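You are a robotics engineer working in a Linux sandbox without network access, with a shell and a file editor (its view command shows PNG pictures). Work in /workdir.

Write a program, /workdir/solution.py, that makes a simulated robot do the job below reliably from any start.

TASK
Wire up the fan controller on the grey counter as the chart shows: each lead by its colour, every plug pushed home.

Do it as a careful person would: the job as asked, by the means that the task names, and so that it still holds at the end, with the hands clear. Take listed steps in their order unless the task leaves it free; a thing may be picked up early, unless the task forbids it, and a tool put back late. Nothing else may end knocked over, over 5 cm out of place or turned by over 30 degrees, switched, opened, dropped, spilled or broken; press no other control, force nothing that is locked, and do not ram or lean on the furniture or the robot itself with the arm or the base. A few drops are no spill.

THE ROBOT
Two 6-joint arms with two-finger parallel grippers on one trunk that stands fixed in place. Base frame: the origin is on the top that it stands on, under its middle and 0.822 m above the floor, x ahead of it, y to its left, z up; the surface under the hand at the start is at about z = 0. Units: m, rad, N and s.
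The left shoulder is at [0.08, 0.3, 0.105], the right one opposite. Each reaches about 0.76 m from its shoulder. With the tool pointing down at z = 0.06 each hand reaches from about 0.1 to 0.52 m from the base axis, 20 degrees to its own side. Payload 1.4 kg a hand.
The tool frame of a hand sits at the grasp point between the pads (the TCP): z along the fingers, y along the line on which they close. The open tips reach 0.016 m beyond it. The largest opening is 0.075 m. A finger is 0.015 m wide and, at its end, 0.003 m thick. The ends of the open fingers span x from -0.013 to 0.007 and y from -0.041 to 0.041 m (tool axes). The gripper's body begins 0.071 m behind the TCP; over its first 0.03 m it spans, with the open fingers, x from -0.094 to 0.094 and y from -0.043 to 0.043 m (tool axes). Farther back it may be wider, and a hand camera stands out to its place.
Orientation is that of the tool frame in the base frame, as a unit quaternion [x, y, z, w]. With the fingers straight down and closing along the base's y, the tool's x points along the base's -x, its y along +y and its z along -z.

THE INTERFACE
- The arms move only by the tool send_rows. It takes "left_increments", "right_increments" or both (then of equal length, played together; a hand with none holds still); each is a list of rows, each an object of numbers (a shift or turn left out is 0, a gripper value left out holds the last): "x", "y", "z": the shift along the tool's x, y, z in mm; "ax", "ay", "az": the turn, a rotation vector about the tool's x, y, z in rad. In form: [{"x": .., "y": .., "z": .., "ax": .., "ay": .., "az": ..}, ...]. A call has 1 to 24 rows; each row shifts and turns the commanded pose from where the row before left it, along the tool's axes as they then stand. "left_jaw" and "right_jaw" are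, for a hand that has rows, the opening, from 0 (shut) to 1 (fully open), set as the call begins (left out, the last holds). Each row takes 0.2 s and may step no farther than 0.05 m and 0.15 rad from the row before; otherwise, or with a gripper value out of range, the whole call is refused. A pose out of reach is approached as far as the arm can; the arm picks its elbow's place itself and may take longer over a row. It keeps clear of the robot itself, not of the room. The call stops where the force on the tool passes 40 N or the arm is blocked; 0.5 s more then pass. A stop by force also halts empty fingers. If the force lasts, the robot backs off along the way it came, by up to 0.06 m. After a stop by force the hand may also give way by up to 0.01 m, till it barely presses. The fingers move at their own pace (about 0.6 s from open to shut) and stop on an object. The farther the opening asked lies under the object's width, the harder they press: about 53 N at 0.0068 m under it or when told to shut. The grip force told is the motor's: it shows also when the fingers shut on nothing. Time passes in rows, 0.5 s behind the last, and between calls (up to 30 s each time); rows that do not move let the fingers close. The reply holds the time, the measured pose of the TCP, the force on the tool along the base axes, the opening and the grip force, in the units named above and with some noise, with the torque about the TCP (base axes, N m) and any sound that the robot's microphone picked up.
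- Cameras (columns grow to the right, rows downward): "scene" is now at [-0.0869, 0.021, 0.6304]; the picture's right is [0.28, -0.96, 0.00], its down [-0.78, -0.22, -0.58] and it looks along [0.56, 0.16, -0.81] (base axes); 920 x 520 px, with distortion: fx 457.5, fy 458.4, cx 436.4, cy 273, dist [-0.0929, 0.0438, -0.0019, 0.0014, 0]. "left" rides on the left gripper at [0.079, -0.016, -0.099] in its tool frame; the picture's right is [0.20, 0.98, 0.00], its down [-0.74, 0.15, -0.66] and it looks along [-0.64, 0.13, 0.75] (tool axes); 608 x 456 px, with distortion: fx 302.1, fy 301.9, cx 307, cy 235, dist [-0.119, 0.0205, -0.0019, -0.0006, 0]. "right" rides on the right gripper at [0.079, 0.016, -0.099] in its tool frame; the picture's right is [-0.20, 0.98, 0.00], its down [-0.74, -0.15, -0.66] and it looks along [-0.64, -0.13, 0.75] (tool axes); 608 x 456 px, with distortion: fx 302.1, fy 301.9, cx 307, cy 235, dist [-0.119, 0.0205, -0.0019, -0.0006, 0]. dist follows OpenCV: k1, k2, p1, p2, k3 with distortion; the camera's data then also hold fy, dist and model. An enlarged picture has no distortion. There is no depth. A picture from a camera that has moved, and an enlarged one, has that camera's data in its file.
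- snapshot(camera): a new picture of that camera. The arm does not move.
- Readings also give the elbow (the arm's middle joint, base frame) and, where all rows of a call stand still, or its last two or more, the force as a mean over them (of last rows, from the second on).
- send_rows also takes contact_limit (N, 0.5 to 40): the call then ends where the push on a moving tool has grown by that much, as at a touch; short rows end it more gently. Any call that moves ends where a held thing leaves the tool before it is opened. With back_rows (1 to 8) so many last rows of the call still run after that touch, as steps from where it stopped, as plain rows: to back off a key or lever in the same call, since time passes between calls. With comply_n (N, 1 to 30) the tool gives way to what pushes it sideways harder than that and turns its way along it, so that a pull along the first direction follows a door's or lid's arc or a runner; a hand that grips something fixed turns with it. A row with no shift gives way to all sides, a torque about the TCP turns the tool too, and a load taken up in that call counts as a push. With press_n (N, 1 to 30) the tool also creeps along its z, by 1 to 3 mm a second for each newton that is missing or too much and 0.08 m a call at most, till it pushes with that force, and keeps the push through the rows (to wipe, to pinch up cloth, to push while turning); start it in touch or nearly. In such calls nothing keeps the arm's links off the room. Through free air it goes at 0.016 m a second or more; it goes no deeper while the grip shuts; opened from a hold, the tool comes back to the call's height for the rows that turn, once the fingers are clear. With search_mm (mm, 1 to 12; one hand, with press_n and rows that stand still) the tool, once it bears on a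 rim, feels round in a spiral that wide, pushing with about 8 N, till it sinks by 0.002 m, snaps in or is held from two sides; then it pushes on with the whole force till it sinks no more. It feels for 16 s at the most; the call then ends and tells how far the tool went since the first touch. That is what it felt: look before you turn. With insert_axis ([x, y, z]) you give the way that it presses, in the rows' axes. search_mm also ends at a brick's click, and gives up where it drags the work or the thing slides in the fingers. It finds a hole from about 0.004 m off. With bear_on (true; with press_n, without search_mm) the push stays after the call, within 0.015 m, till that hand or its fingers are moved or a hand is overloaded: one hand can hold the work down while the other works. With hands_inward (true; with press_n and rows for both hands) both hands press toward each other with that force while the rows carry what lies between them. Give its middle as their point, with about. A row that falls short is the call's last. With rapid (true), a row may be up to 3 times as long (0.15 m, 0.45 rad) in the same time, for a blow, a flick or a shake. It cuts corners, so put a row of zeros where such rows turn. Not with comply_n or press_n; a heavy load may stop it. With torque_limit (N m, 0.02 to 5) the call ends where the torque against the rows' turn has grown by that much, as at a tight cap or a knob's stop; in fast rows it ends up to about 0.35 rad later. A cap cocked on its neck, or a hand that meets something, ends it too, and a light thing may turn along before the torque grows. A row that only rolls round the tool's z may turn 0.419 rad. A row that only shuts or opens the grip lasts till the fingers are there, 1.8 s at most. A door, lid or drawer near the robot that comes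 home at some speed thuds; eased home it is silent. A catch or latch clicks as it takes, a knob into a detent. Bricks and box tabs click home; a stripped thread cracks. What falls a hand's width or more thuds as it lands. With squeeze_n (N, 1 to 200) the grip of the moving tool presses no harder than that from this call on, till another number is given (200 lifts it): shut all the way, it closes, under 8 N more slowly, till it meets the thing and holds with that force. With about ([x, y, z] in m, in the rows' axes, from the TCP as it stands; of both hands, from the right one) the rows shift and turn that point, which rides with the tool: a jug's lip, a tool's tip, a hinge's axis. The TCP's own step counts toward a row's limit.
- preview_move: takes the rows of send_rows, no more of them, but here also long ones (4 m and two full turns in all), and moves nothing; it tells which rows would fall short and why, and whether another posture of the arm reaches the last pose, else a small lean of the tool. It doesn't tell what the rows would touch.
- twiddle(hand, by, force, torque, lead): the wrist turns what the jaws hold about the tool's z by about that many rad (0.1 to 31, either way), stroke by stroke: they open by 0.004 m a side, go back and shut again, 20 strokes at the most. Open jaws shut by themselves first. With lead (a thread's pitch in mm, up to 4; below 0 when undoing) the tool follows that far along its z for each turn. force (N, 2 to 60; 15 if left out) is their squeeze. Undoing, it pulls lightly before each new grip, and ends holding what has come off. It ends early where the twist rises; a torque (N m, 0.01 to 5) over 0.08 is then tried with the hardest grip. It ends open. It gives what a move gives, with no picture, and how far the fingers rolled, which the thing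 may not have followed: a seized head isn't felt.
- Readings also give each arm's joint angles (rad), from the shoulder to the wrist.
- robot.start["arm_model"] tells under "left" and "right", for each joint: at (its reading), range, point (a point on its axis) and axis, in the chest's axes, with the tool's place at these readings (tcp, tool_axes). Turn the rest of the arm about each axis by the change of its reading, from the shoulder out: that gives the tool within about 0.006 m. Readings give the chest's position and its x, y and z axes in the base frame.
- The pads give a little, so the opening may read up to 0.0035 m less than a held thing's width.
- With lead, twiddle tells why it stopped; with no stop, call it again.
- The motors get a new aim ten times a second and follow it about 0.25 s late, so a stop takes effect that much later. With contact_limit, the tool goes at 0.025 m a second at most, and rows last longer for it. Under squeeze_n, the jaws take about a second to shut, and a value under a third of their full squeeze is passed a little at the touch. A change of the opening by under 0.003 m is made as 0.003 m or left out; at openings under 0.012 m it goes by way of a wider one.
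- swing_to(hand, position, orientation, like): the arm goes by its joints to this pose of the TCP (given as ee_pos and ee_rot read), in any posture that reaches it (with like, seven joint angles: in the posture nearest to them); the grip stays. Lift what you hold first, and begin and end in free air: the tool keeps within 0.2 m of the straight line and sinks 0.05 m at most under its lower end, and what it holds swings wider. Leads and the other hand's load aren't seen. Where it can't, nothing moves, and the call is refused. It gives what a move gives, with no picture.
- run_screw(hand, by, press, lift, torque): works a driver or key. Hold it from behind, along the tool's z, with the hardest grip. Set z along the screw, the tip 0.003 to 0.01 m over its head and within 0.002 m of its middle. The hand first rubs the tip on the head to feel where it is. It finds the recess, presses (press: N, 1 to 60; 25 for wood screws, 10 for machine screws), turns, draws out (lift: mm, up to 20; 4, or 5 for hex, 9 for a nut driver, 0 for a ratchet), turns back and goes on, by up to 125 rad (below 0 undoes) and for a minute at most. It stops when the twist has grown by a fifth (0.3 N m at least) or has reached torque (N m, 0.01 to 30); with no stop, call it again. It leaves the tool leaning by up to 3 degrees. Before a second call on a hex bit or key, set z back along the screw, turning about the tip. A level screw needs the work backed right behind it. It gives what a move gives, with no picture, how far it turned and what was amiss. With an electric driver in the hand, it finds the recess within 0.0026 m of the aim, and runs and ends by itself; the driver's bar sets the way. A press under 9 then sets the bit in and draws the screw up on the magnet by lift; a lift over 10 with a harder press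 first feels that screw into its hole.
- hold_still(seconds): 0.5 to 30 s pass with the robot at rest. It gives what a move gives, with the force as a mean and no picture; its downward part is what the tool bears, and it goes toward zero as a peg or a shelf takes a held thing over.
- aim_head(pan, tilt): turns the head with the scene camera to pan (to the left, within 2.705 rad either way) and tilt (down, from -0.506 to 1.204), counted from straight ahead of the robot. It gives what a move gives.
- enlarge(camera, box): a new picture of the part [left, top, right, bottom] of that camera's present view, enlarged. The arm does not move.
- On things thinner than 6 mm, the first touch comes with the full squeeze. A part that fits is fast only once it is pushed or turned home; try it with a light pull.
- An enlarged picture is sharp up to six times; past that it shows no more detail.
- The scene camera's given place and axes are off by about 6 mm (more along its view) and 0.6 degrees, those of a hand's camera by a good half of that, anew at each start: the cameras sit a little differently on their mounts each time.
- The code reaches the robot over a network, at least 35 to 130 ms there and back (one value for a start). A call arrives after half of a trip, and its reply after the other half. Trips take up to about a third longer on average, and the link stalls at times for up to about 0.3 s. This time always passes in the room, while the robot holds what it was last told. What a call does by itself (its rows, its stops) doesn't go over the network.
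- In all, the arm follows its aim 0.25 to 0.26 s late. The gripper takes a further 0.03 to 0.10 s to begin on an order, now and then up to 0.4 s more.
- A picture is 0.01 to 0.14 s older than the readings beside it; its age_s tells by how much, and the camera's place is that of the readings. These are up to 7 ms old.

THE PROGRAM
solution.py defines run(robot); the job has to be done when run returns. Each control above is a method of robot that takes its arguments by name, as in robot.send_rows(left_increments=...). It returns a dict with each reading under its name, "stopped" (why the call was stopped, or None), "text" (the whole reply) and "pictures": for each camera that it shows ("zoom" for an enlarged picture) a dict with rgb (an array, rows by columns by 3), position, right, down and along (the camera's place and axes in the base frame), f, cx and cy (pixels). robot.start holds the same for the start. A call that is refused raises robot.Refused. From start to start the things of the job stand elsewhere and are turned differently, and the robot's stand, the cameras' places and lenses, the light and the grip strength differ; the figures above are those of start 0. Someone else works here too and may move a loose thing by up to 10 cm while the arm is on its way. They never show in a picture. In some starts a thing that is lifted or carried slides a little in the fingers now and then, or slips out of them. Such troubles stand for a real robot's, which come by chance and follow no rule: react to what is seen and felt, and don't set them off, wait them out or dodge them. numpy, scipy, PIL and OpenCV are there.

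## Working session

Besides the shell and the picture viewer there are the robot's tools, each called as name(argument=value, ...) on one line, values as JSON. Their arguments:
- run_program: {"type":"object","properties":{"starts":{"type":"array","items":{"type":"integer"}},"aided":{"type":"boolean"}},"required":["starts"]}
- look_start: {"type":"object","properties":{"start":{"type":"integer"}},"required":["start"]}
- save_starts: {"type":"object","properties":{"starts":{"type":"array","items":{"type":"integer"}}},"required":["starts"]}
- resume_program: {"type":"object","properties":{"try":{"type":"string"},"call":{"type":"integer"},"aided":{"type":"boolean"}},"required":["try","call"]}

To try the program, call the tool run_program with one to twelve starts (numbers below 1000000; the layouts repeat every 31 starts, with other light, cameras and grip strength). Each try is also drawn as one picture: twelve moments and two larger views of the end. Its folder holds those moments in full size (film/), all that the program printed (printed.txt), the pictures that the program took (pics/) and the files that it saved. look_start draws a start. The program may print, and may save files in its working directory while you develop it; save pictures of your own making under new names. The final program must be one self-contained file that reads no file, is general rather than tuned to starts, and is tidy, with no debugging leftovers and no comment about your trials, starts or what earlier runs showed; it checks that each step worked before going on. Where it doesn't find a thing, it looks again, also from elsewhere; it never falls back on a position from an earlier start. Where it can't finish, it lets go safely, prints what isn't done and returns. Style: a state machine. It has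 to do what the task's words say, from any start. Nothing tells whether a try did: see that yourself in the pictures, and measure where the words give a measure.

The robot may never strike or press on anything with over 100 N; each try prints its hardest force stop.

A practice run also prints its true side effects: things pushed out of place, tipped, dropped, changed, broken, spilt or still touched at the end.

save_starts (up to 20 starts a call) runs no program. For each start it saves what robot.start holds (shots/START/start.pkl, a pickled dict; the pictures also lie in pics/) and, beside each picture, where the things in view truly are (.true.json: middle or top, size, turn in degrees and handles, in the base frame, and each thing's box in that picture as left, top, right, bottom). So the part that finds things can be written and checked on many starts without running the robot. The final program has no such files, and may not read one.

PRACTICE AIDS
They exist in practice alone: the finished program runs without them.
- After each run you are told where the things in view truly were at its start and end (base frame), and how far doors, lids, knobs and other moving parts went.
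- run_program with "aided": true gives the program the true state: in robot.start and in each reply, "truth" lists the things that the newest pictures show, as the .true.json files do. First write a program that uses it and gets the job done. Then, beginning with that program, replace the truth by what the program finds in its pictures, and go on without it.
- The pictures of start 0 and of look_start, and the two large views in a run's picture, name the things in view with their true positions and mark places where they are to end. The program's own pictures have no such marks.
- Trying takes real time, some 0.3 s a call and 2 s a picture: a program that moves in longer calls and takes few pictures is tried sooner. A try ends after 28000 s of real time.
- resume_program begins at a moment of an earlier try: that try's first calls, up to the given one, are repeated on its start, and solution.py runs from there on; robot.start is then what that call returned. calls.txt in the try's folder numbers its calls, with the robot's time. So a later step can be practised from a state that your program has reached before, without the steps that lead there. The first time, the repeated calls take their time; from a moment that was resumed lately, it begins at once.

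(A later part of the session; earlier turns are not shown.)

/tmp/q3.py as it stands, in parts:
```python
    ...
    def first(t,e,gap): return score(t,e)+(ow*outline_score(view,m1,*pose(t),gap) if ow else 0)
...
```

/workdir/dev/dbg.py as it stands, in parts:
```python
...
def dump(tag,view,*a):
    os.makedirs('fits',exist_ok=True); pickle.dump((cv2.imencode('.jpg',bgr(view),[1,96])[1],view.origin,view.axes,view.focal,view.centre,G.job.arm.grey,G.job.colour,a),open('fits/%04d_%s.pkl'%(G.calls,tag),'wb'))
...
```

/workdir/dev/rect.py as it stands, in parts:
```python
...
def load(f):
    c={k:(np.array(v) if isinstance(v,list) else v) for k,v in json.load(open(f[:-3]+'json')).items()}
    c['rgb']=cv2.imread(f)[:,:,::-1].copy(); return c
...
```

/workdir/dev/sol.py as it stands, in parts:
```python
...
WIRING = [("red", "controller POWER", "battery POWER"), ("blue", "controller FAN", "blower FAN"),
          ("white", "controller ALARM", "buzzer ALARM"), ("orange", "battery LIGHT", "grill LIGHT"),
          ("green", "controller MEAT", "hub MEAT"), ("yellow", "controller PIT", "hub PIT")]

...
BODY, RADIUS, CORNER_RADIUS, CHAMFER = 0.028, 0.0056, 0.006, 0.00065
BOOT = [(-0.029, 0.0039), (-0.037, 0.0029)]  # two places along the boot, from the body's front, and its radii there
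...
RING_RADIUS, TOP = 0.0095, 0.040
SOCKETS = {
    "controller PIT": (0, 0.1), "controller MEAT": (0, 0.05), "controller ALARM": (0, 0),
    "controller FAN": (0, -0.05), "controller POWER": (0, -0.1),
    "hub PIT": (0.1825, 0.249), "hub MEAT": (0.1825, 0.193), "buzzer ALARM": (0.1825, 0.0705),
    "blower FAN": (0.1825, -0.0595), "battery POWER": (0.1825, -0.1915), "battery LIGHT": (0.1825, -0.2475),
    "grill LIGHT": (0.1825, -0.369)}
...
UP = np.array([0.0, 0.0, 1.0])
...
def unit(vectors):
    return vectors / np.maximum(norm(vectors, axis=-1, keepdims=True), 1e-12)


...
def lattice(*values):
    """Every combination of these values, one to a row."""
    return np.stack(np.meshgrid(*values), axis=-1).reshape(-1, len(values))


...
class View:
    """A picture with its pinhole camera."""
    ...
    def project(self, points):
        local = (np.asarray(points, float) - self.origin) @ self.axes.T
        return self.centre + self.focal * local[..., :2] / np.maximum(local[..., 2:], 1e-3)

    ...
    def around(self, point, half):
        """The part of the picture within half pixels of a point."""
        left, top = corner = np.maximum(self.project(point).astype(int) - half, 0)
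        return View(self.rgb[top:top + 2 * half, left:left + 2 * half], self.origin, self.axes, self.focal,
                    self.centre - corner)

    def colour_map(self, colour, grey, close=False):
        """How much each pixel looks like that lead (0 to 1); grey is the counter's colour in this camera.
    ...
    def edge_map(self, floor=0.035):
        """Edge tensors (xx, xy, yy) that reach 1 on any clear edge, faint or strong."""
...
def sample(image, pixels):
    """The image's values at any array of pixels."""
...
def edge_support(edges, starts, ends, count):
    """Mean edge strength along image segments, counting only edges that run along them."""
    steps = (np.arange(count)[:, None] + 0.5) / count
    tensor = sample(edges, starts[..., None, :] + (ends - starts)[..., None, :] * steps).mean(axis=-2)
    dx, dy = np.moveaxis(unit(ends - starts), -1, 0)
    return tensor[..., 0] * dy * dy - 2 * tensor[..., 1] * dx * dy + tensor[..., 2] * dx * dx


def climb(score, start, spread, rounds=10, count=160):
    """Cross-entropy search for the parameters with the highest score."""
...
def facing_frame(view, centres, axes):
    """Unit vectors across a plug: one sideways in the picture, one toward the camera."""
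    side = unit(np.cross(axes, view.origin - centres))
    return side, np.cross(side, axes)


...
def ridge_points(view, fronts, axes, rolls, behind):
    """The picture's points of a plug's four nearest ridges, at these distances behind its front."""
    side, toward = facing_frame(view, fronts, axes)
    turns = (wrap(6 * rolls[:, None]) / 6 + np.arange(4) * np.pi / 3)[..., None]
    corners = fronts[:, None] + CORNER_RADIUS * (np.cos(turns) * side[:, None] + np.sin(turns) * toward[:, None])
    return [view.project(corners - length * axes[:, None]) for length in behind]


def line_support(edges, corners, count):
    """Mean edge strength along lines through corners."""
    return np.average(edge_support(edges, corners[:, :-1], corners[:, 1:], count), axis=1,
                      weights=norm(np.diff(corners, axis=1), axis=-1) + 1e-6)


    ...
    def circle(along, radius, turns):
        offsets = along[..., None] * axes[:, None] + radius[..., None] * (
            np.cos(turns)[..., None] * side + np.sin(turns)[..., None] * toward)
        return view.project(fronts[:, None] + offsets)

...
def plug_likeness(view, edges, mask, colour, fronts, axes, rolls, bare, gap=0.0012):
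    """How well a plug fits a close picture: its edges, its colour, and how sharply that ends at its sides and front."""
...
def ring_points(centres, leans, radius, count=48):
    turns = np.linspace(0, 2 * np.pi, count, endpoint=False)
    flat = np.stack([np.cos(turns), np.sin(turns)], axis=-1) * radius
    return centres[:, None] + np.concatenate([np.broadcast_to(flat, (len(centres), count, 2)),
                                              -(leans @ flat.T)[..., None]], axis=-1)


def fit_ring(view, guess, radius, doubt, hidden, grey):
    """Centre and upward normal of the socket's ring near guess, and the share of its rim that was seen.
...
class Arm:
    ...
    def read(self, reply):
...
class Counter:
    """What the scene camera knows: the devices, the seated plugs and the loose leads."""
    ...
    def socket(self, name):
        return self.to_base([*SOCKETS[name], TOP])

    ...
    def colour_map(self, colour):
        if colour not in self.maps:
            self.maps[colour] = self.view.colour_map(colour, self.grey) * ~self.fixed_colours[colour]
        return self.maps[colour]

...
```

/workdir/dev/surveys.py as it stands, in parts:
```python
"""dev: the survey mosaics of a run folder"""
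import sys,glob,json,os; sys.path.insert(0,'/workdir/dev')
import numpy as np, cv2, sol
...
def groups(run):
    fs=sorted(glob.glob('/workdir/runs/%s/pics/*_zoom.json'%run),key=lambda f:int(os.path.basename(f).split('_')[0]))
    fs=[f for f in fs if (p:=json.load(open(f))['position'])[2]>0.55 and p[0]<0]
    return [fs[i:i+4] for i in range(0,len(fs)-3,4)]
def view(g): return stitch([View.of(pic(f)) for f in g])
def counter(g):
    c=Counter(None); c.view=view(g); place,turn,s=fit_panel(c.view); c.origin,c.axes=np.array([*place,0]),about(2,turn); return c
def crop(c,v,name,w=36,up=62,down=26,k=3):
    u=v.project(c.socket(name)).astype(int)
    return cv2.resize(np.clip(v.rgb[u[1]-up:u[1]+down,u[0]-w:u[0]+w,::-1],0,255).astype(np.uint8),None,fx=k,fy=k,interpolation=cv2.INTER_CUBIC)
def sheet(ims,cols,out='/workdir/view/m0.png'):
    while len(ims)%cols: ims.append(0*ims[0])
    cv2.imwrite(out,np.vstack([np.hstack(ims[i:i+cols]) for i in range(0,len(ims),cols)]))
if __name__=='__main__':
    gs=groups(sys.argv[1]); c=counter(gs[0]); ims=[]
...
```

View /workdir/view/m0.png

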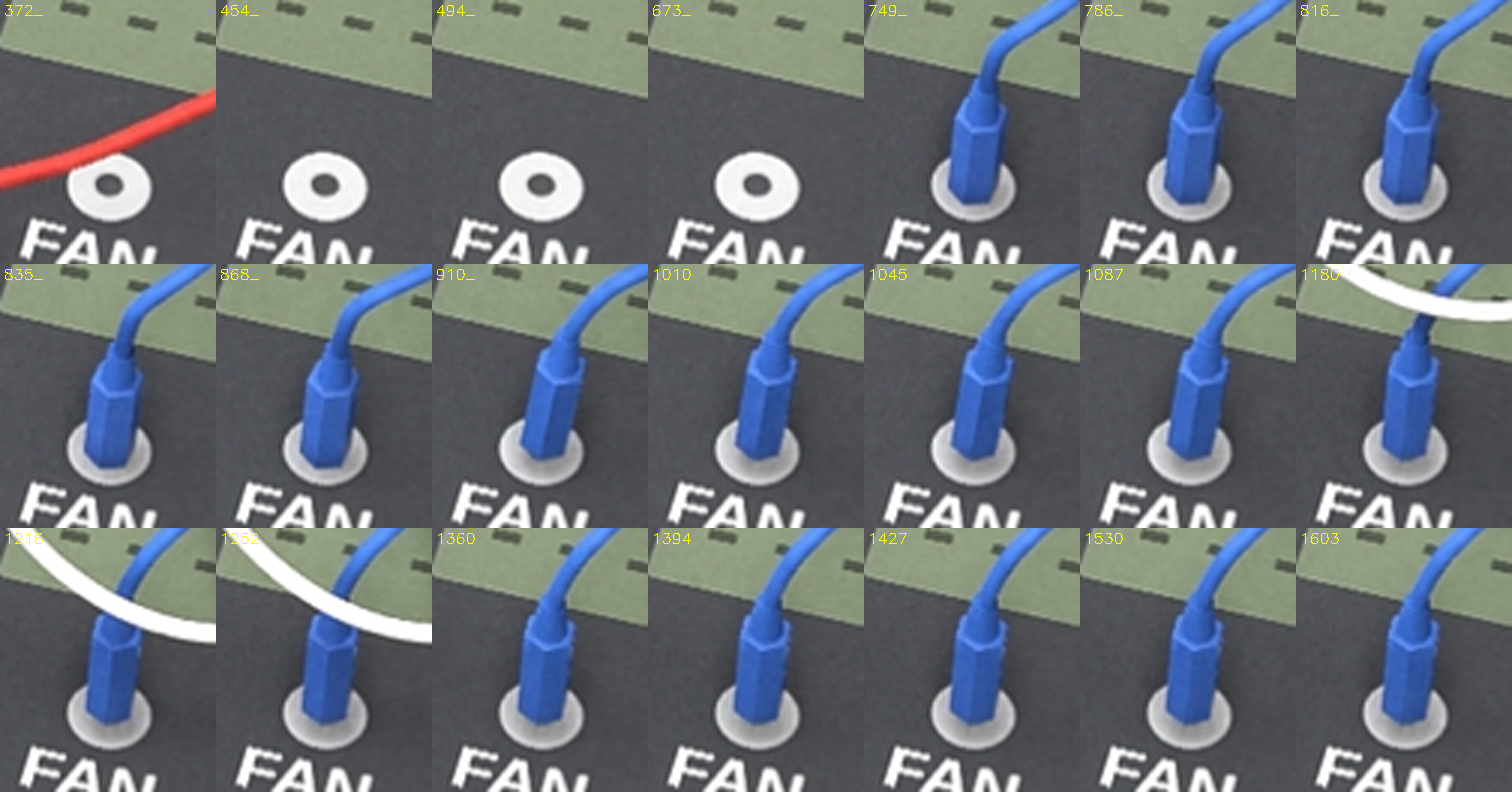

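```bash
cd /workdir; cat > dev/ends.py <<'EOF'
import sys; sys.path.insert(0,'/workdir/dev')
from surveys import *
ims=[]
for run in sys.argv[1:]:
    gs=groups(run); c=counter(gs[0]); v=view(gs[-1])
    for n in SOCKETS:
        im=crop(c,v,n,w=22,up=44,down=18,k=3)
        if n=='controller PIT': cv2.putText(im,run[-3:],(3,15),0,0.5,(0,255,255),1)
        ims.append(im)
sheet(ims,12)
EOF
python dev/ends.py 073_start219 073_start227 073_start228 073_start231 073_start240 073_start243; cp view/m0.png view/m1.png;  python dev/ends.py 073_start244 073_start217 073_start220 073_start221 073_start222
```

```text
(no output)
```

View /workdir/view/m1.png

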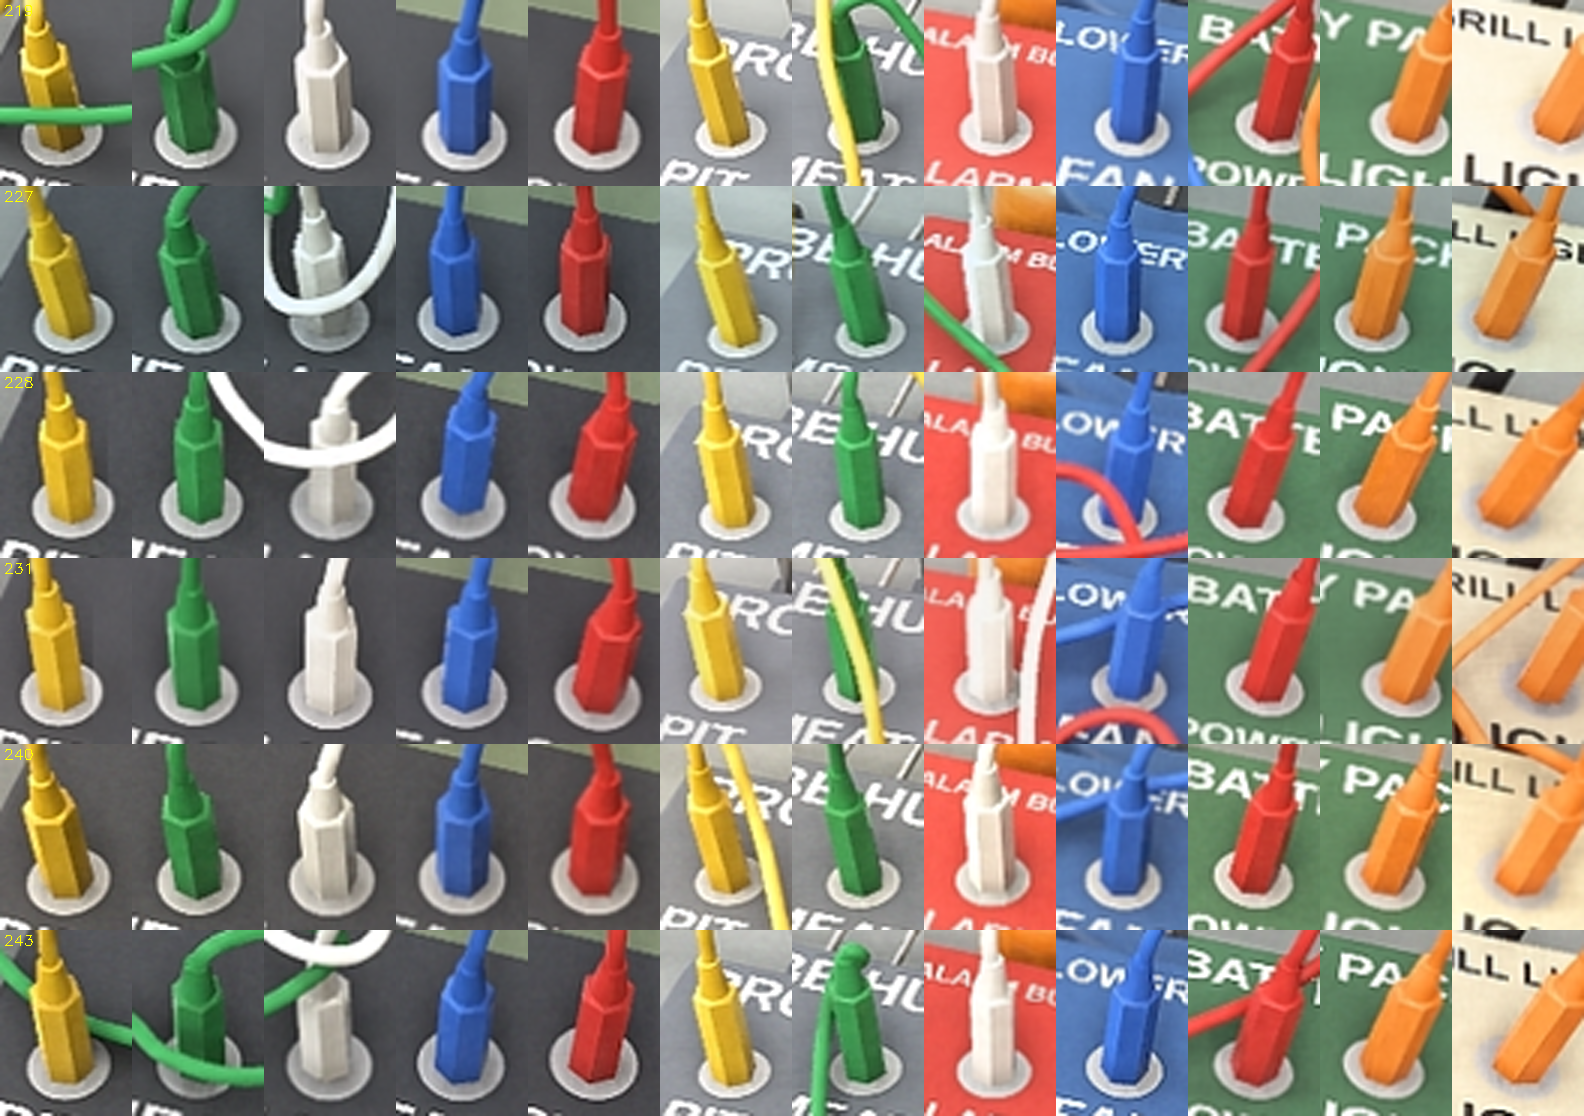

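View /workdir/view/m0.png

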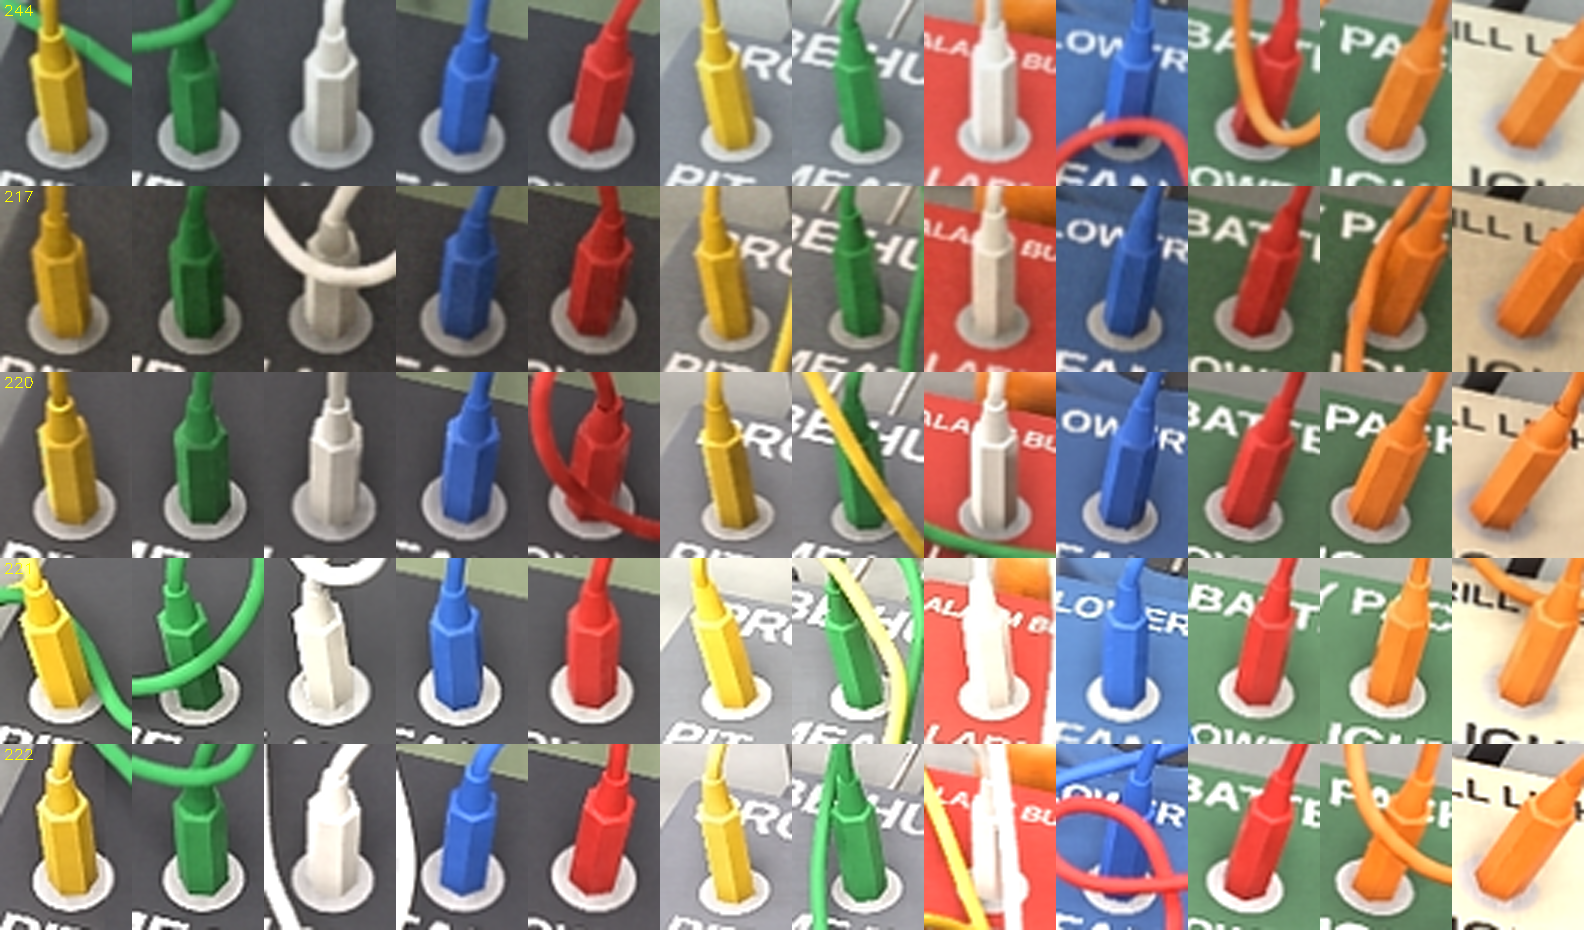

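```bash
cd /workdir; cat > dev/cutouts.py <<'EOF'
"""dev: cut every socket out of every survey of these runs -> /tmp/cut/RUN.pkl"""
import sys,pickle; sys.path.insert(0,'/workdir/dev')
from surveys import *
os.makedirs('/tmp/cut',exist_ok=True)
for run in sys.argv[1:]:
    gs=groups(run)
    if len(gs)<8: continue
    c=counter(gs[0]); out=[]
    for g in gs:
        v=view(g); bare = lattice(np.linspace(0.1, 0.45, 40), np.linspace(-0.2, 0.2, 40), [0]); grey=np.median(sample(v.rgb, v.project(bare)), axis=0)
        ps={n:v.around(c.socket(n)+0.012*UP,48) for n in SOCKETS}
        out.append((os.path.basename(g[0]).split('_')[0],grey,{n:(p.rgb.astype(np.float16),p.origin,p.axes,p.focal,p.centre) for n,p in ps.items()}))
    pickle.dump((c.origin,c.axes,out),open('/tmp/cut/%s.pkl'%run,'wb')); print(run,len(gs),flush=True)
EOF
(python dev/cutouts.py $(cd runs; ls -d 073_*) > /tmp/c1.txt 2>&1 &  python dev/cutouts.py $(cd runs; ls -d 069_* 067_* 066_*) > /tmp/c2.txt 2>&1; wait); cat /tmp/c1.txt /tmp/c2.txt | tr '\n' ' '
```

```text
073_start217 22 073_start219 35 073_start220 25 073_start221 38 073_start222 30 073_start227 24 073_start228 36 073_start231 22 073_start240 31 073_start243 27 073_start244 28 066_start127 23 066_start129 41 066_start130 23 066_start132 23 066_start135 43 066_start137 28 066_start139 25 066_start141 23 066_start146 30 066_start149 48 067_start157 35 067_start160 34 067_start165 26 067_start166 28 067_start167 40 067_start169 32 067_start170 42 067_start173 38 067_start178 48 067_start180 37 067_start181 28 067_start182 30 069_start187 28 069_start193 24 069_start195 28 069_start198 24 069_start201 32 069_start202 30 069_start205 28 069_start207 26 069_start210 26 069_start214 25 069_start215 37 069_start216 24 
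```

```bash
cd /workdir; cat > dev/standing.py <<'EOF'
import sys,pickle,glob,time; sys.path.insert(0,'/workdir/dev')
from surveys import *
COL={s:c for c,*e in WIRING for s in e}
def V(t): return View(t[0].astype(np.float32),*t[1:])
def hole(part,guess,grey):
    return fit_ring(part,guess,RING_RADIUS,(0.005,0.0003,0.003),np.zeros(part.rgb.shape[:2],bool),grey)
def fit_standing(view,mask,colour,hole):
    edges=view.edge_map()
    def score(trials):
        axes=unit(np.column_stack([trials[:,1:3],-np.ones(len(trials))]))
        return plug_likeness(view,edges,mask,colour,hole-trials[:,:1]*axes,axes,trials[:,3],1)-2*(trials[:,1:3]**2).sum(axis=1)
    return [climb(score,[h,0,0,0.25],[0.0008,0.03,0.03,0.3],6,80) for h in (0,0.004)]
def run(f):
    origin,axes,out=pickle.load(open(f,'rb')); c=Counter(None); c.origin,c.axes=origin,axes; res=[]
    for n in SOCKETS:
        h,_,hs=hole(V(out[0][2][n]),c.socket(n),out[0][1]); seen=False
        for i,(tag,grey,ps) in enumerate(out):
            v=V(ps[n]); m=v.colour_map(COL[n],grey,True)
            c.view=v; c.seated={n:COL[n]}; c.maps={COL[n]:v.colour_map(COL[n],grey)}
            body=sample(c.maps[COL[n]],v.project(h+lattice([0],[-0.002,0.002],np.linspace(0.01,0.025,6)))).mean()
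            mid=sample(v.rgb,v.project(h[None]))[0]; first=V(out[0][2][n]); mid0=sample(first.rgb,first.project(h[None]))[0]
            if not seen and (body<0.6 or norm(mid/grey-mid0/out[0][1])<0.35): continue
            seen=True
            fits=fit_standing(v,m,COL[n],h)
            res.append((os.path.basename(f)[:-4],n,i,tag,h,hs,norm(h-c.socket(n)),fits))
    return res
if __name__=='__main__':
    from multiprocessing import Pool
    t=time.time(); fs=sorted(glob.glob('/tmp/cut/%s*.pkl'%sys.argv[1]))
    res=sum(Pool(2).map(run,fs),[]); pickle.dump(res,open('/tmp/standing.pkl','wb')); print(len(res),time.time()-t)
EOF
export OMP_NUM_THREADS=1 OPENBLAS_NUM_THREADS=1; python dev/standing.py 073; cat > /tmp/an.py <<'EOF'
import pickle,numpy as np,collections
res=pickle.load(open('/tmp/standing.pkl','rb'))
by=collections.defaultdict(list)
for r in res:
    p,s=max(r[7],key=lambda f:f[1]); by[r[1]].append((p[0]*1000,s,r[5],r[6]*1000))
for n,a in by.items():
    a=np.array(a); print('%-17s'%n,len(a),'h',np.percentile(a[:,0],[1,10,50,90,99]).round(1),'score',np.percentile(a[:,1],[1,10,50]).round(2),'ring',a[:,2].min().round(2),'off',a[:,3].max().round(1))
seq=collections.defaultdict(list)
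for r in res:
    p,s=max(r[7],key=lambda f:f[1]); seq[r[0],r[1]].append((r[2],p[0]*1000,s,r[7][1][1]-r[7][0][1]))
for k,v in seq.items():
    if any(h>1.6 and s>0.5 for _,h,s,d in v): print(k,' '.join('%.1f(%.2f)'%(h,s) for _,h,s,d in v[-12:]))
EOF
python /tmp/an.py
```

```text
1478 23.198955297470093
controller PIT    36 h [-0.   0.4  0.5  1.   1.2] score [0.62 0.74 0.81] ring 0.88 off 1.6
controller MEAT   77 h [-2.2  0.8  1.4  2.   3.6] score [0.52 0.61 0.7 ] ring 0.87 off 1.3
controller FAN    209 h [0.2 0.7 1.  1.6 4.4] score [0.52 0.72 0.79] ring 0.89 off 1.5
controller POWER  240 h [-0.   0.4  0.6  1.   1.2] score [0.5  0.72 0.81] ring 0.89 off 2.5
hub PIT           11 h [0.2 0.3 0.6 1.  1.1] score [0.72 0.78 0.81] ring 0.87 off 5.5
hub MEAT          57 h [-3.9  0.8  1.3  1.9  6. ] score [-0.1   0.53  0.75] ring 0.87 off 4.7
buzzer ALARM      117 h [-4.3 -0.5  4.2  5.3  5.7] score [0.45 0.46 0.52] ring 0.87 off 2.9
blower FAN        199 h [-0.1  0.3  0.7  1.1  6.4] score [0.05 0.16 0.62] ring 0.89 off 2.9
battery POWER     225 h [-0.2  0.1  0.3  0.5  0.7] score [0.51 0.73 0.85] ring 0.89 off 4.6
battery LIGHT     108 h [-0.   0.   0.2  0.5  0.6] score [0.58 0.73 0.79] ring 0.9 off 5.6
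grill LIGHT       93 h [-0.7 -0.6 -0.2  5.7  6. ] score [0.45 0.46 0.7 ] ring 0.14 off 9.4
controller ALARM  106 h [0.6 0.9 6.1 7.4 8.3] score [0.39 0.4  0.52] ring 0.89 off 0.8
('073_start217', 'controller MEAT') 1.8(0.68) 2.0(0.69) 1.9(0.69) 2.0(0.69) 2.0(0.70)
('073_start217', 'hub MEAT') 1.8(0.72) 1.8(0.72) 1.8(0.72) 1.8(0.72)
('073_start217', 'buzzer ALARM') 4.4(0.58) 4.6(0.57) 4.6(0.58) 4.9(0.57) 5.1(0.57) 4.3(0.57) 4.8(0.57) 5.0(0.56) 4.9(0.57)
('073_start219', 'controller MEAT') 1.1(0.73) 1.6(0.74) 1.1(0.70) 1.1(0.60) 1.2(0.62) 1.1(0.63) 1.9(0.59) 0.9(0.62) 1.1(0.63) 1.2(0.64)
('073_start219', 'hub MEAT') 2.9(0.80) 3.4(0.74) 9.2(0.71) -3.9(-0.10) -3.9(-0.10) 1.7(0.77) 1.0(0.43)
('073_start220', 'controller MEAT') 2.2(0.68) 2.5(0.68) 2.2(0.67) 1.6(0.66) 1.8(0.67)
('073_start220', 'buzzer ALARM') 4.9(0.47) 5.0(0.47) 4.9(0.47) 4.9(0.48) 4.8(0.47) 4.3(0.51) 4.4(0.51) 4.3(0.51) 4.3(0.52)
('073_start221', 'controller MEAT') -1.5(0.66) -1.6(0.66) -2.2(0.68) -2.3(0.69) 2.9(0.62) 1.1(0.74) 1.1(0.74) 1.2(0.71) 1.2(0.72) 1.4(0.68) 1.5(0.66) 1.4(0.66)
('073_start221', 'controller ALARM') 6.1(0.52) 6.4(0.52) 6.4(0.52) 6.1(0.53) 6.0(0.52) 6.2(0.52) 6.1(0.52) 6.6(0.52) 6.1(0.53) 6.2(0.52) 6.1(0.53) 5.8(0.52)
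('073_start222', 'controller MEAT') 1.5(0.77) 1.4(0.76) 1.5(0.77) 1.5(0.72) 1.4(0.72) 1.9(0.69)
('073_start222', 'controller ALARM') 7.0(0.50) 6.3(0.51) 1.4(0.49) 1.4(0.49) 8.3(0.50) 1.4(0.50) 1.0(0.42) 6.4(0.60) 6.5(0.53) 7.4(0.49) 1.4(0.50) 8.0(0.55)
('073_start222', 'controller FAN') 1.0(0.82) 1.0(0.86) 1.3(0.68) 1.2(0.68) 1.1(0.68) 1.4(0.68) 1.1(0.68) 1.3(0.68) 1.2(0.68) 1.0(0.68) 1.3(0.68) 1.1(0.86)
('073_start222', 'hub MEAT') 1.1(0.60) 1.5(0.37) 1.7(0.66)
('073_start222', 'buzzer ALARM') 4.5(0.55) 4.5(0.56) 5.4(0.56) 5.0(0.56) 4.8(0.56) 4.7(0.56) 4.7(0.56) 5.2(0.56) 5.4(0.56) 4.4(0.56) 1.1(0.54)
('073_start228', 'controller ALARM') 6.5(0.57) 4.3(0.40) 3.0(0.40) 3.3(0.40) 3.1(0.40) 3.3(0.40) 3.3(0.40) 3.9(0.38) 4.4(0.41) 4.2(0.40) 4.3(0.41) 4.4(0.40)
('073_start228', 'controller FAN') 4.4(0.79) 4.4(0.83) 4.3(0.82) 4.4(0.82) 4.4(0.83) 4.3(0.83) 4.3(0.82) 4.4(0.82) 4.2(0.82) 4.4(0.83) 4.3(0.82) 4.4(0.82)
('073_start228', 'hub MEAT') 1.9(0.76) 1.7(0.77) 1.8(0.76) 1.8(0.75)
('073_start231', 'controller ALARM') 7.5(0.55) 7.3(0.53) 7.3(0.53) 7.4(0.53) 7.4(0.53) 6.7(0.54) 6.5(0.54) 6.9(0.54) 6.7(0.53) 6.4(0.54)
('073_start231', 'buzzer ALARM') 4.2(0.52) 4.1(0.51) 4.0(0.52) 4.1(0.51) 4.1(0.51) 4.1(0.51) 4.0(0.51) 4.0(0.51) 4.1(0.51)
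('073_start240', 'controller MEAT') 1.7(0.75) 1.7(0.76) 1.7(0.75) 1.9(0.76) 1.7(0.76)
('073_start240', 'controller ALARM') 1.0(0.53) 1.0(0.53) 0.9(0.52) 0.9(0.53) 0.8(0.53) 0.9(0.53) 0.9(0.53) 7.0(0.52) 1.0(0.52) 1.2(0.52) 0.9(0.52) 1.2(0.52)
('073_start240', 'controller FAN') 1.5(0.75) 1.3(0.75) 1.5(0.77) 1.6(0.76) 1.4(0.75) 1.5(0.76) 1.4(0.76) 1.5(0.75) 1.5(0.76) 1.5(0.76) 1.4(0.77) 1.6(0.76)
('073_start240', 'hub MEAT') 1.4(0.78) 1.6(0.78) 1.2(0.78) 1.2(0.78)
('073_start243', 'controller MEAT') 1.6(0.76) 5.6(0.56) 1.3(0.53) 2.2(0.72) 1.4(0.74) 1.4(0.55) 1.4(0.55) 1.3(0.52) 1.3(0.52)
('073_start243', 'controller ALARM') 7.6(0.51) 6.2(0.50) 7.6(0.50) 6.5(0.51) 7.4(0.50) 6.7(0.51) 2.8(0.42) 6.5(0.47) 7.5(0.49) 6.5(0.49) 8.1(0.51) 8.4(0.51)
('073_start243', 'buzzer ALARM') 4.2(0.57) 4.2(0.58) 4.2(0.57) 4.0(0.57) 4.0(0.57) 4.2(0.57) 4.2(0.57) 4.5(0.57) 4.1(0.57) 4.4(0.57) 4.6(0.57) 4.1(0.57)
('073_start244', 'controller ALARM') 5.3(0.39) 0.7(0.47) 0.8(0.55) 0.6(0.55) 0.7(0.55) 0.6(0.55) 0.9(0.56) 1.8(0.52) 0.7(0.53) 0.7(0.53) 0.7(0.53) 0.7(0.53)
('073_start244', 'hub MEAT') 1.7(0.76) 1.7(0.75) 1.9(0.74) 1.9(0.74)
('073_start244', 'buzzer ALARM') 5.5(0.52) 5.6(0.52) 5.6(0.52) 5.5(0.52) 5.4(0.52) 5.4(0.52) 5.5(0.52) 5.7(0.52) 6.0(0.52) 5.7(0.52)
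```

```bash
cd /workdir; python - <<'EOF'
s=open('dev/standing.py').read()
a=s.index('def hole'); b=s.index('def run(f)')
s=s[:a]+'''def hole(part,guess,grey):
    middles = guess + lattice(*[np.linspace(-0.007, 0.007, 57)] * 2, [0])
    holes, rings = (sample(part.rgb.min(axis=2), part.project(ring_points(middles, np.zeros((len(middles), 2)), radius, 16))) for radius in (0.0015, 0.005))
    s=rings.min(axis=1)/(holes.mean(axis=1)+10)
    w=np.maximum(s-0.9*s.max(),0)
    return w@middles/w.sum(),0,s.max()
def fit_standing(view,mask,colour,hole):
    edges=view.edge_map()
    def score(trials):
        axes=unit(np.column_stack([trials[:,1:3],-np.ones(len(trials))])); fronts=hole-trials[:,:1]*axes
        front,back=ridge_points(view,fronts,axes,trials[:,3],(0,BODY))
        far=2*view.project(fronts-BODY*axes)[:,None]-back
        sideways = facing_frame(view, fronts, axes)[0][:, None] * [[1], [-1]]
        heel,tail=(view.project((fronts + along * axes)[:, None] + radius * sideways) for along, radius in BOOT)
        e=(2*edge_support(edges,front[:,::3],back[:,::3],10).mean(axis=1)+edge_support(edges,front[:,1:3],back[:,1:3],10).mean(axis=1)
           +2*line_support(edges,front,6)+1.5*line_support(edges,back,6)+0.5*(line_support(edges,far[:,:2],4)+line_support(edges,far[:,2:],4))+edge_support(edges,heel,tail,6).mean(axis=1))/8.5
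        return e-2*(trials[:,1:3]**2).sum(axis=1)
    return [climb(score,[h,0,0,0.25],[0.0007,0.03,0.03,0.3],7,80) for h in (0,0.004)]
'''+s[b:]
open('dev/standing.py','w').write(s)
EOF
export OMP_NUM_THREADS=1 OPENBLAS_NUM_THREADS=1; python dev/standing.py 073; python /tmp/an.py
```

```text
1478 14.825500965118408
controller PIT    36 h [-0.5 -0.3 -0.   0.3  0.3] score [0.53 0.55 0.57] ring 1.96 off 1.7
controller MEAT   77 h [-1.  -0.4 -0.   0.3  4.2] score [0.38 0.44 0.51] ring 1.9 off 1.4
controller FAN    209 h [-0.6 -0.6 -0.1  0.2  3.4] score [0.45 0.53 0.57] ring 2.12 off 1.8
controller POWER  240 h [-0.5 -0.4 -0.2  0.4  0.5] score [0.49 0.57 0.62] ring 2.16 off 2.6
hub PIT           11 h [-0.2 -0.1  0.   0.2  0.2] score [0.57 0.58 0.6 ] ring 1.74 off 7.3
hub MEAT          57 h [-0.3 -0.2 -0.1  0.2  5.3] score [0.15 0.45 0.53] ring 1.75 off 6.1
buzzer ALARM      117 h [-0.3  0.3  3.3  4.2  4.5] score [0.35 0.36 0.4 ] ring 1.78 off 3.7
blower FAN        199 h [-0.5 -0.4 -0.1  0.3  2.8] score [0.19 0.3  0.48] ring 2.98 off 3.7
battery POWER     225 h [-0.4 -0.3  0.1  0.2  0.3] score [0.46 0.5  0.55] ring 2.38 off 5.7
battery LIGHT     108 h [-0.3 -0.2 -0.1  0.1  0.3] score [0.45 0.46 0.52] ring 2.32 off 6.7
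grill LIGHT       93 h [-0.4 -0.3 -0.1  0.   0.1] score [0.44 0.44 0.53] ring 3.29 off 8.9
controller ALARM  106 h [-0.1  0.1  0.6  3.9  5. ] score [0.31 0.33 0.42] ring 2.0 off 1.0
('073_start221', 'controller MEAT') 4.3(0.46) -0.7(0.45) -1.0(0.44) -1.0(0.45) 2.2(0.51) 0.3(0.53) 0.1(0.53) 0.3(0.52) 0.4(0.53) -0.0(0.50) -0.2(0.50) -0.3(0.50)
('073_start228', 'controller FAN') 3.3(0.47) 3.3(0.57) 3.5(0.57) 3.4(0.57) 3.4(0.57) 3.3(0.57) 3.4(0.57) 3.4(0.57) 3.3(0.57) 3.4(0.57) 3.1(0.56) 3.2(0.56)
```

```bash
cd /workdir; cat > /tmp/ov.py <<'EOF'
import sys; sys.path.insert(0,'/workdir/dev')
from standing import *
res=pickle.load(open('/tmp/standing.pkl','rb')); cache={}
def show(r,k=5):
    if r[0] not in cache: cache.clear(); cache[r[0]]=pickle.load(open('/tmp/cut/%s.pkl'%r[0],'rb'))
    v=V(cache[r[0]][2][r[2]][2][r[1]]); p,s=max(r[7],key=lambda f:f[1])
    im=cv2.resize(np.clip(v.rgb[...,::-1],0,255).astype(np.uint8),None,fx=k,fy=k,interpolation=cv2.INTER_CUBIC)
    axes=unit(np.array([[p[1],p[2],-1]])); fr=r[4]-p[0]*axes
    for line in ridge_points(v,fr,axes,p[3:4],(0,BODY)):
        for u in line[0]: cv2.circle(im,tuple(((u+0.5)*k).astype(int)),2,(255,0,255),-1)
    im=np.ascontiguousarray(im[14*k:80*k,26*k:70*k]); cv2.putText(im,'%s %d %.1f %.2f'%(r[0][-3:],r[2],p[0]*1000,s),(3,15),0,0.5,(0,255,255),2); return im
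if __name__=='__main__':
    sel=[];seen=set()
    for r in res:
        if 'ALARM' in r[1] and (r[0],r[1]) not in seen: seen.add((r[0],r[1])); sel.append(r)
    sheet([show(r) for r in sel[:21]],7)
EOF
python /tmp/ov.py
```

```text
(no output)
```

View /workdir/view/m0.png

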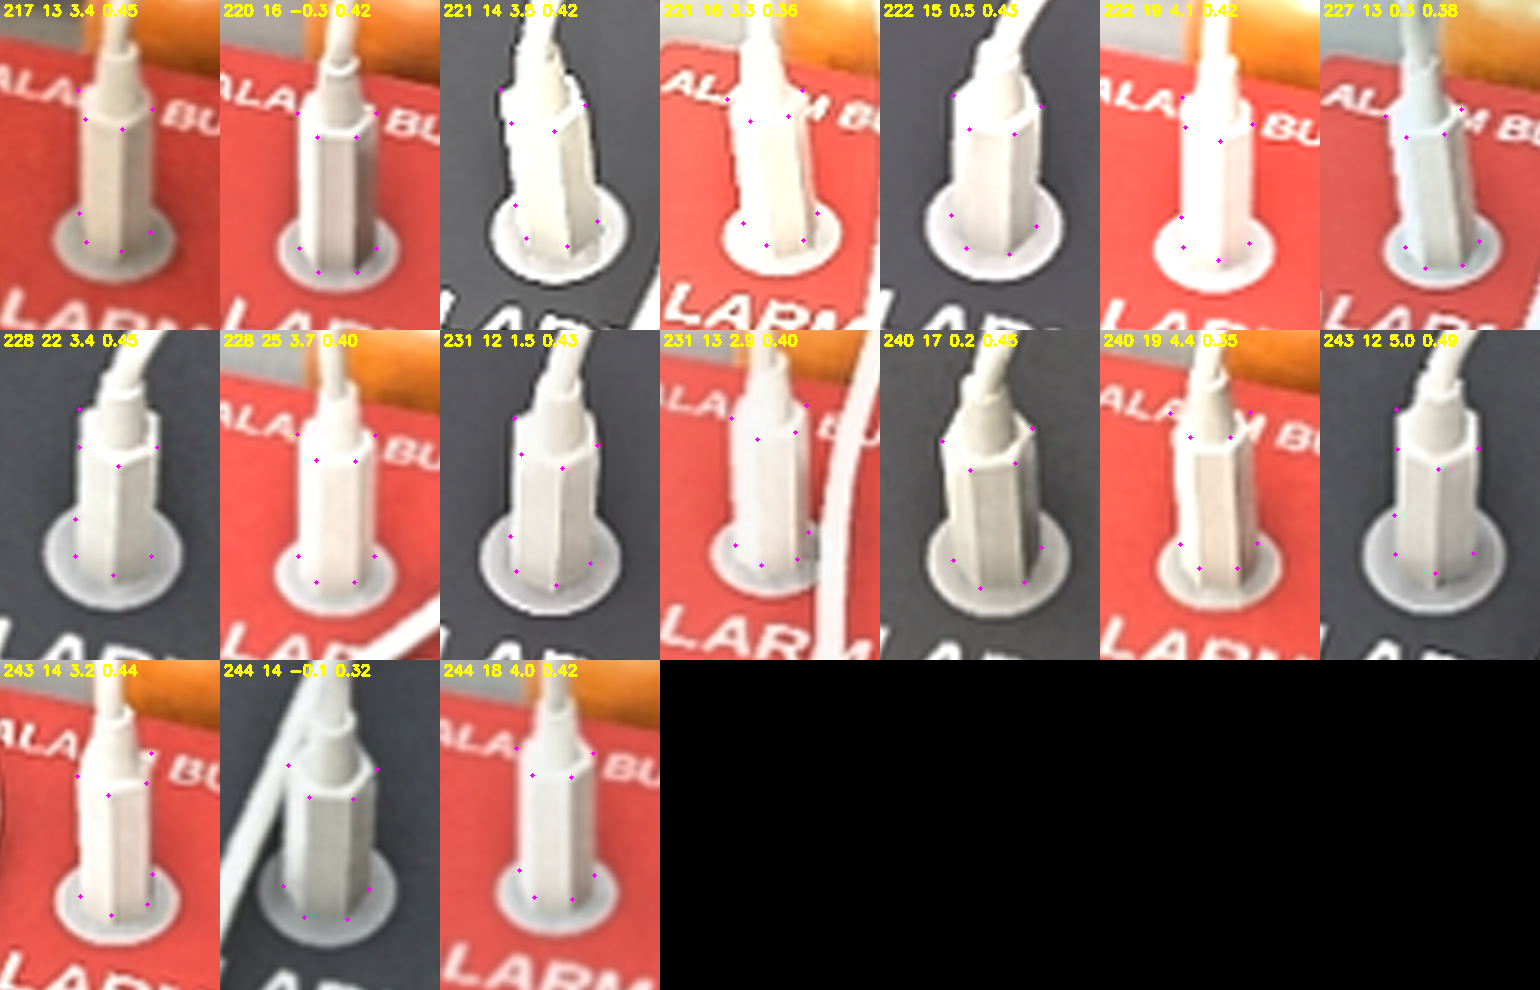

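```bash
cd /workdir; sed -i 's/return e-2\*(trials\[:,1:3\]\*\*2).sum(axis=1)/return e-(trials[:,1:3]**2)@[40,4]/' dev/standing.py; export OMP_NUM_THREADS=1 OPENBLAS_NUM_THREADS=1; python dev/standing.py 0; cat > /tmp/an.py <<'EOF'
import pickle,numpy as np,collections
res=pickle.load(open('/tmp/standing.pkl','rb'))
by=collections.defaultdict(list)
for r in res:
    p,s=max(r[7],key=lambda f:f[1]); by[r[1]].append((p[0]*1000,s,r[5],r[6]*1000))
for n,a in by.items():
    a=np.array(a); print('%-17s'%n,len(a),'h',np.percentile(a[:,0],[1,10,50,90,99]).round(1),'score',np.percentile(a[:,1],[1,10,50]).round(2),'ring',a[:,2].min().round(2),'off',a[:,3].max().round(1))
seq=collections.defaultdict(list)
for r in res:
    p,s=max(r[7],key=lambda f:f[1]); seq[r[0],r[1]].append((r[2],p[0]*1000,s,r[7][1][1]-r[7][0][1]))
for k,v in seq.items():
    hi=[(i,h,s,d) for i,h,s,d in v if h>1.8 and s>0.35]
    if hi: print(k[0][:3],k[0][9:],k[1],'%d/%d'%(len(hi),len(v)),' '.join('%d:%.1f(%.2f,%.2f)'%x for x in hi[:1]+hi[1:][-2:]),'last %.1f'%v[-1][1])
EOF
python /tmp/an.py
```

```text
7072 81.36009645462036
controller PIT    217 h [-0.6 -0.5 -0.2  0.2  6. ] score [0.29 0.49 0.56] ring 1.84 off 2.9
controller MEAT   420 h [-1.  -0.6 -0.3  0.4  4. ] score [0.15 0.37 0.48] ring 1.79 off 1.6
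controller ALARM  626 h [-1.  -0.6  0.1  3.3  5.8] score [0.2  0.3  0.41] ring 1.86 off 1.2
controller FAN    952 h [-0.8 -0.7 -0.3  0.6  3.2] score [0.34 0.5  0.56] ring 2.03 off 2.4
controller POWER  1067 h [-0.8 -0.6 -0.3  0.4  4.1] score [0.13 0.52 0.6 ] ring 2.02 off 3.3
hub PIT           138 h [-0.7 -0.6 -0.4 -0.2  0.2] score [0.48 0.54 0.58] ring 1.47 off 9.3
hub MEAT          323 h [-0.7 -0.6 -0.3  0.4  2.7] score [0.32 0.43 0.51] ring 1.66 off 8.4
buzzer ALARM      646 h [-0.9 -0.4  0.6  3.1  3.8] score [0.27 0.31 0.38] ring 1.78 off 6.3
blower FAN        880 h [-1.2 -0.8 -0.4  0.1  2.8] score [0.18 0.34 0.44] ring 2.98 off 6.5
battery POWER     1009 h [-0.8 -0.6 -0.3  0.1  2.8] score [0.2  0.46 0.53] ring 2.17 off 8.2
battery LIGHT     458 h [-0.6 -0.5 -0.3  0.2  2.4] score [0.21 0.43 0.52] ring 2.11 off 9.2
grill LIGHT       336 h [-0.8 -0.6 -0.3  0.2  1.5] score [0.4  0.47 0.54] ring 1.19 off 8.9
066 129 buzzer ALARM 13/19 23:1.8(0.42,0.00) 39:1.8(0.41,-0.00) 40:1.8(0.41,-0.00) last 1.8
066 132 controller MEAT 2/8 16:2.5(0.36,0.00) 17:2.4(0.38,-0.00) last -0.3
066 132 controller ALARM 6/12 15:2.5(0.41,0.00) 20:2.7(0.40,0.00) 22:2.7(0.40,0.00) last 2.7
066 135 controller ALARM 3/29 38:2.9(0.40,0.00) 39:3.2(0.42,0.01) 40:4.0(0.43,0.00) last 1.0
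066 135 controller FAN 13/35 29:2.6(0.54,0.00) 41:2.4(0.54,-0.00) 42:2.5(0.54,-0.00) last 2.5
066 135 controller POWER 12/37 29:2.2(0.58,0.00) 39:1.9(0.57,-0.00) 41:1.9(0.58,0.00) last 1.7
066 135 buzzer ALARM 1/27 42:3.2(0.46,0.00) last 3.2
066 149 controller ALARM 1/35 45:2.2(0.42,0.00) last 1.6
066 149 controller FAN 3/38 23:2.4(0.49,0.00) 24:2.7(0.51,0.00) 25:2.3(0.53,0.00) last 0.7
066 149 controller POWER 2/41 29:2.8(0.43,0.00) 30:4.2(0.51,0.00) last -0.2
067 166 buzzer ALARM 12/14 14:2.8(0.41,0.00) 25:2.7(0.40,0.00) 26:2.7(0.40,-0.00) last 0.4
067 167 controller MEAT 3/21 21:2.4(0.38,0.01) 22:2.3(0.38,0.00) 23:2.0(0.37,0.00) last 0.5
067 170 controller ALARM 32/32 10:2.6(0.42,0.00) 40:3.3(0.44,0.00) 41:3.3(0.45,0.00) last 3.3
067 170 buzzer ALARM 24/27 15:3.1(0.37,0.00) 40:2.5(0.38,0.01) 41:2.8(0.38,0.01) last 2.8
067 170 blower FAN 6/33 27:2.6(0.35,0.00) 39:2.3(0.36,0.00) 40:2.0(0.38,0.00) last -0.5
067 170 battery LIGHT 4/24 23:2.4(0.51,0.00) 25:2.3(0.51,-0.00) 26:2.9(0.46,0.00) last 2.2
067 173 controller ALARM 2/16 22:4.5(0.42,0.01) 23:4.6(0.44,0.02) last 0.1
067 173 buzzer ALARM 13/13 25:3.8(0.39,0.00) 36:3.6(0.39,0.00) 37:3.6(0.39,0.00) last 3.6
067 178 buzzer ALARM 23/33 15:3.8(0.37,0.00) 46:3.9(0.37,0.02) 47:3.6(0.35,0.01) last 3.6
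067 181 controller ALARM 7/17 11:4.2(0.41,0.00) 17:1.9(0.45,0.00) 18:1.9(0.45,0.00) last 0.8
067 181 buzzer ALARM 2/14 20:1.9(0.38,-0.00) 27:1.9(0.38,0.00) last 1.9
067 182 buzzer ALARM 17/17 13:2.4(0.39,0.00) 28:2.5(0.38,0.00) 29:2.5(0.39,0.00) last 2.5
069 193 controller ALARM 2/13 11:3.3(0.42,0.00) 12:3.3(0.40,0.01) last 0.2
069 198 controller MEAT 4/5 20:2.9(0.45,0.00) 22:2.9(0.44,0.00) 23:2.6(0.45,0.00) last 2.6
069 198 buzzer ALARM 2/10 20:1.8(0.38,-0.00) 23:1.9(0.39,-0.00) last 1.9
069 198 blower FAN 11/12 12:3.1(0.36,0.02) 22:2.7(0.35,0.00) 23:2.7(0.36,0.00) last 2.7
069 201 buzzer ALARM 15/16 16:3.0(0.39,0.00) 29:5.0(0.37,0.01) 30:4.9(0.38,0.01) last 0.8
069 202 controller PIT 3/3 27:3.5(0.46,0.02) 28:2.3(0.50,0.00) 29:3.5(0.50,0.04) last 3.5
069 207 controller ALARM 4/13 15:2.7(0.43,0.00) 19:2.4(0.36,-0.00) 20:2.4(0.35,-0.00) last 1.4
069 210 buzzer ALARM 11/12 14:2.0(0.40,0.00) 24:2.4(0.41,0.00) 25:2.6(0.41,0.00) last 2.6
069 214 buzzer ALARM 2/11 15:2.0(0.38,0.01) 18:1.9(0.37,0.00) last -0.5
069 215 buzzer ALARM 4/17 20:1.8(0.39,0.00) 24:1.9(0.39,0.00) 26:1.8(0.39,0.00) last -1.1
073 217 buzzer ALARM 3/9 18:2.4(0.41,0.00) 19:2.5(0.41,0.00) 20:2.3(0.41,0.00) last 0.3
073 219 hub MEAT 1/7 30:7.6(0.44,0.09) last -0.3
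073 221 controller MEAT 1/17 30:1.8(0.46,0.00) last -0.4
073 228 controller ALARM 3/14 22:2.6(0.43,0.00) 23:3.2(0.43,0.00) 24:3.2(0.43,0.00) last 1.4
073 228 controller FAN 18/23 18:3.9(0.54,0.00) 34:3.1(0.56,0.00) 35:3.2(0.56,0.00) last 3.2
073 228 buzzer ALARM 4/11 25:2.4(0.37,0.00) 30:2.6(0.37,0.00) 35:2.5(0.37,0.00) last 2.5
073 231 controller ALARM 3/10 13:2.6(0.42,0.00) 15:2.8(0.41,0.00) 16:2.7(0.41,0.00) last 1.8
073 231 buzzer ALARM 1/9 15:1.8(0.39,-0.00) last 1.7
073 240 buzzer ALARM 4/12 27:3.7(0.35,0.01) 29:3.6(0.35,0.03) 30:3.5(0.35,0.04) last 3.5
073 243 controller ALARM 3/15 12:4.2(0.47,0.04) 13:4.3(0.47,0.01) 19:1.9(0.37,-0.01) last 2.1
```

```bash
cd /workdir; cat > /tmp/ov2.py <<'EOF'
import sys; sys.path.insert(0,'/tmp')
from ov import *
want=[('066_start132','controller MEAT',16),('066_start132','controller ALARM',22),('066_start135','controller FAN',42),('066_start135','controller POWER',41),('066_start135','buzzer ALARM',42),('066_start149','controller FAN',24),('066_start149','controller POWER',30),
('067_start167','controller MEAT',22),('067_start170','controller ALARM',41),('067_start170','blower FAN',39),('067_start170','battery LIGHT',26),('067_start173','controller ALARM',23),('067_start173','buzzer ALARM',37),('067_start178','buzzer ALARM',47),
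('069_start198','controller MEAT',23),('069_start198','blower FAN',23),('069_start201','buzzer ALARM',30),('069_start202','controller PIT',29),('073_start219','hub MEAT',28),('073_start240','buzzer ALARM',30),('073_start243','controller ALARM',13)]
sheet([show(r) for w in want for r in res if r[:3]==w],7)
EOF
python /tmp/ov2.py
```

```text
(no output)
```

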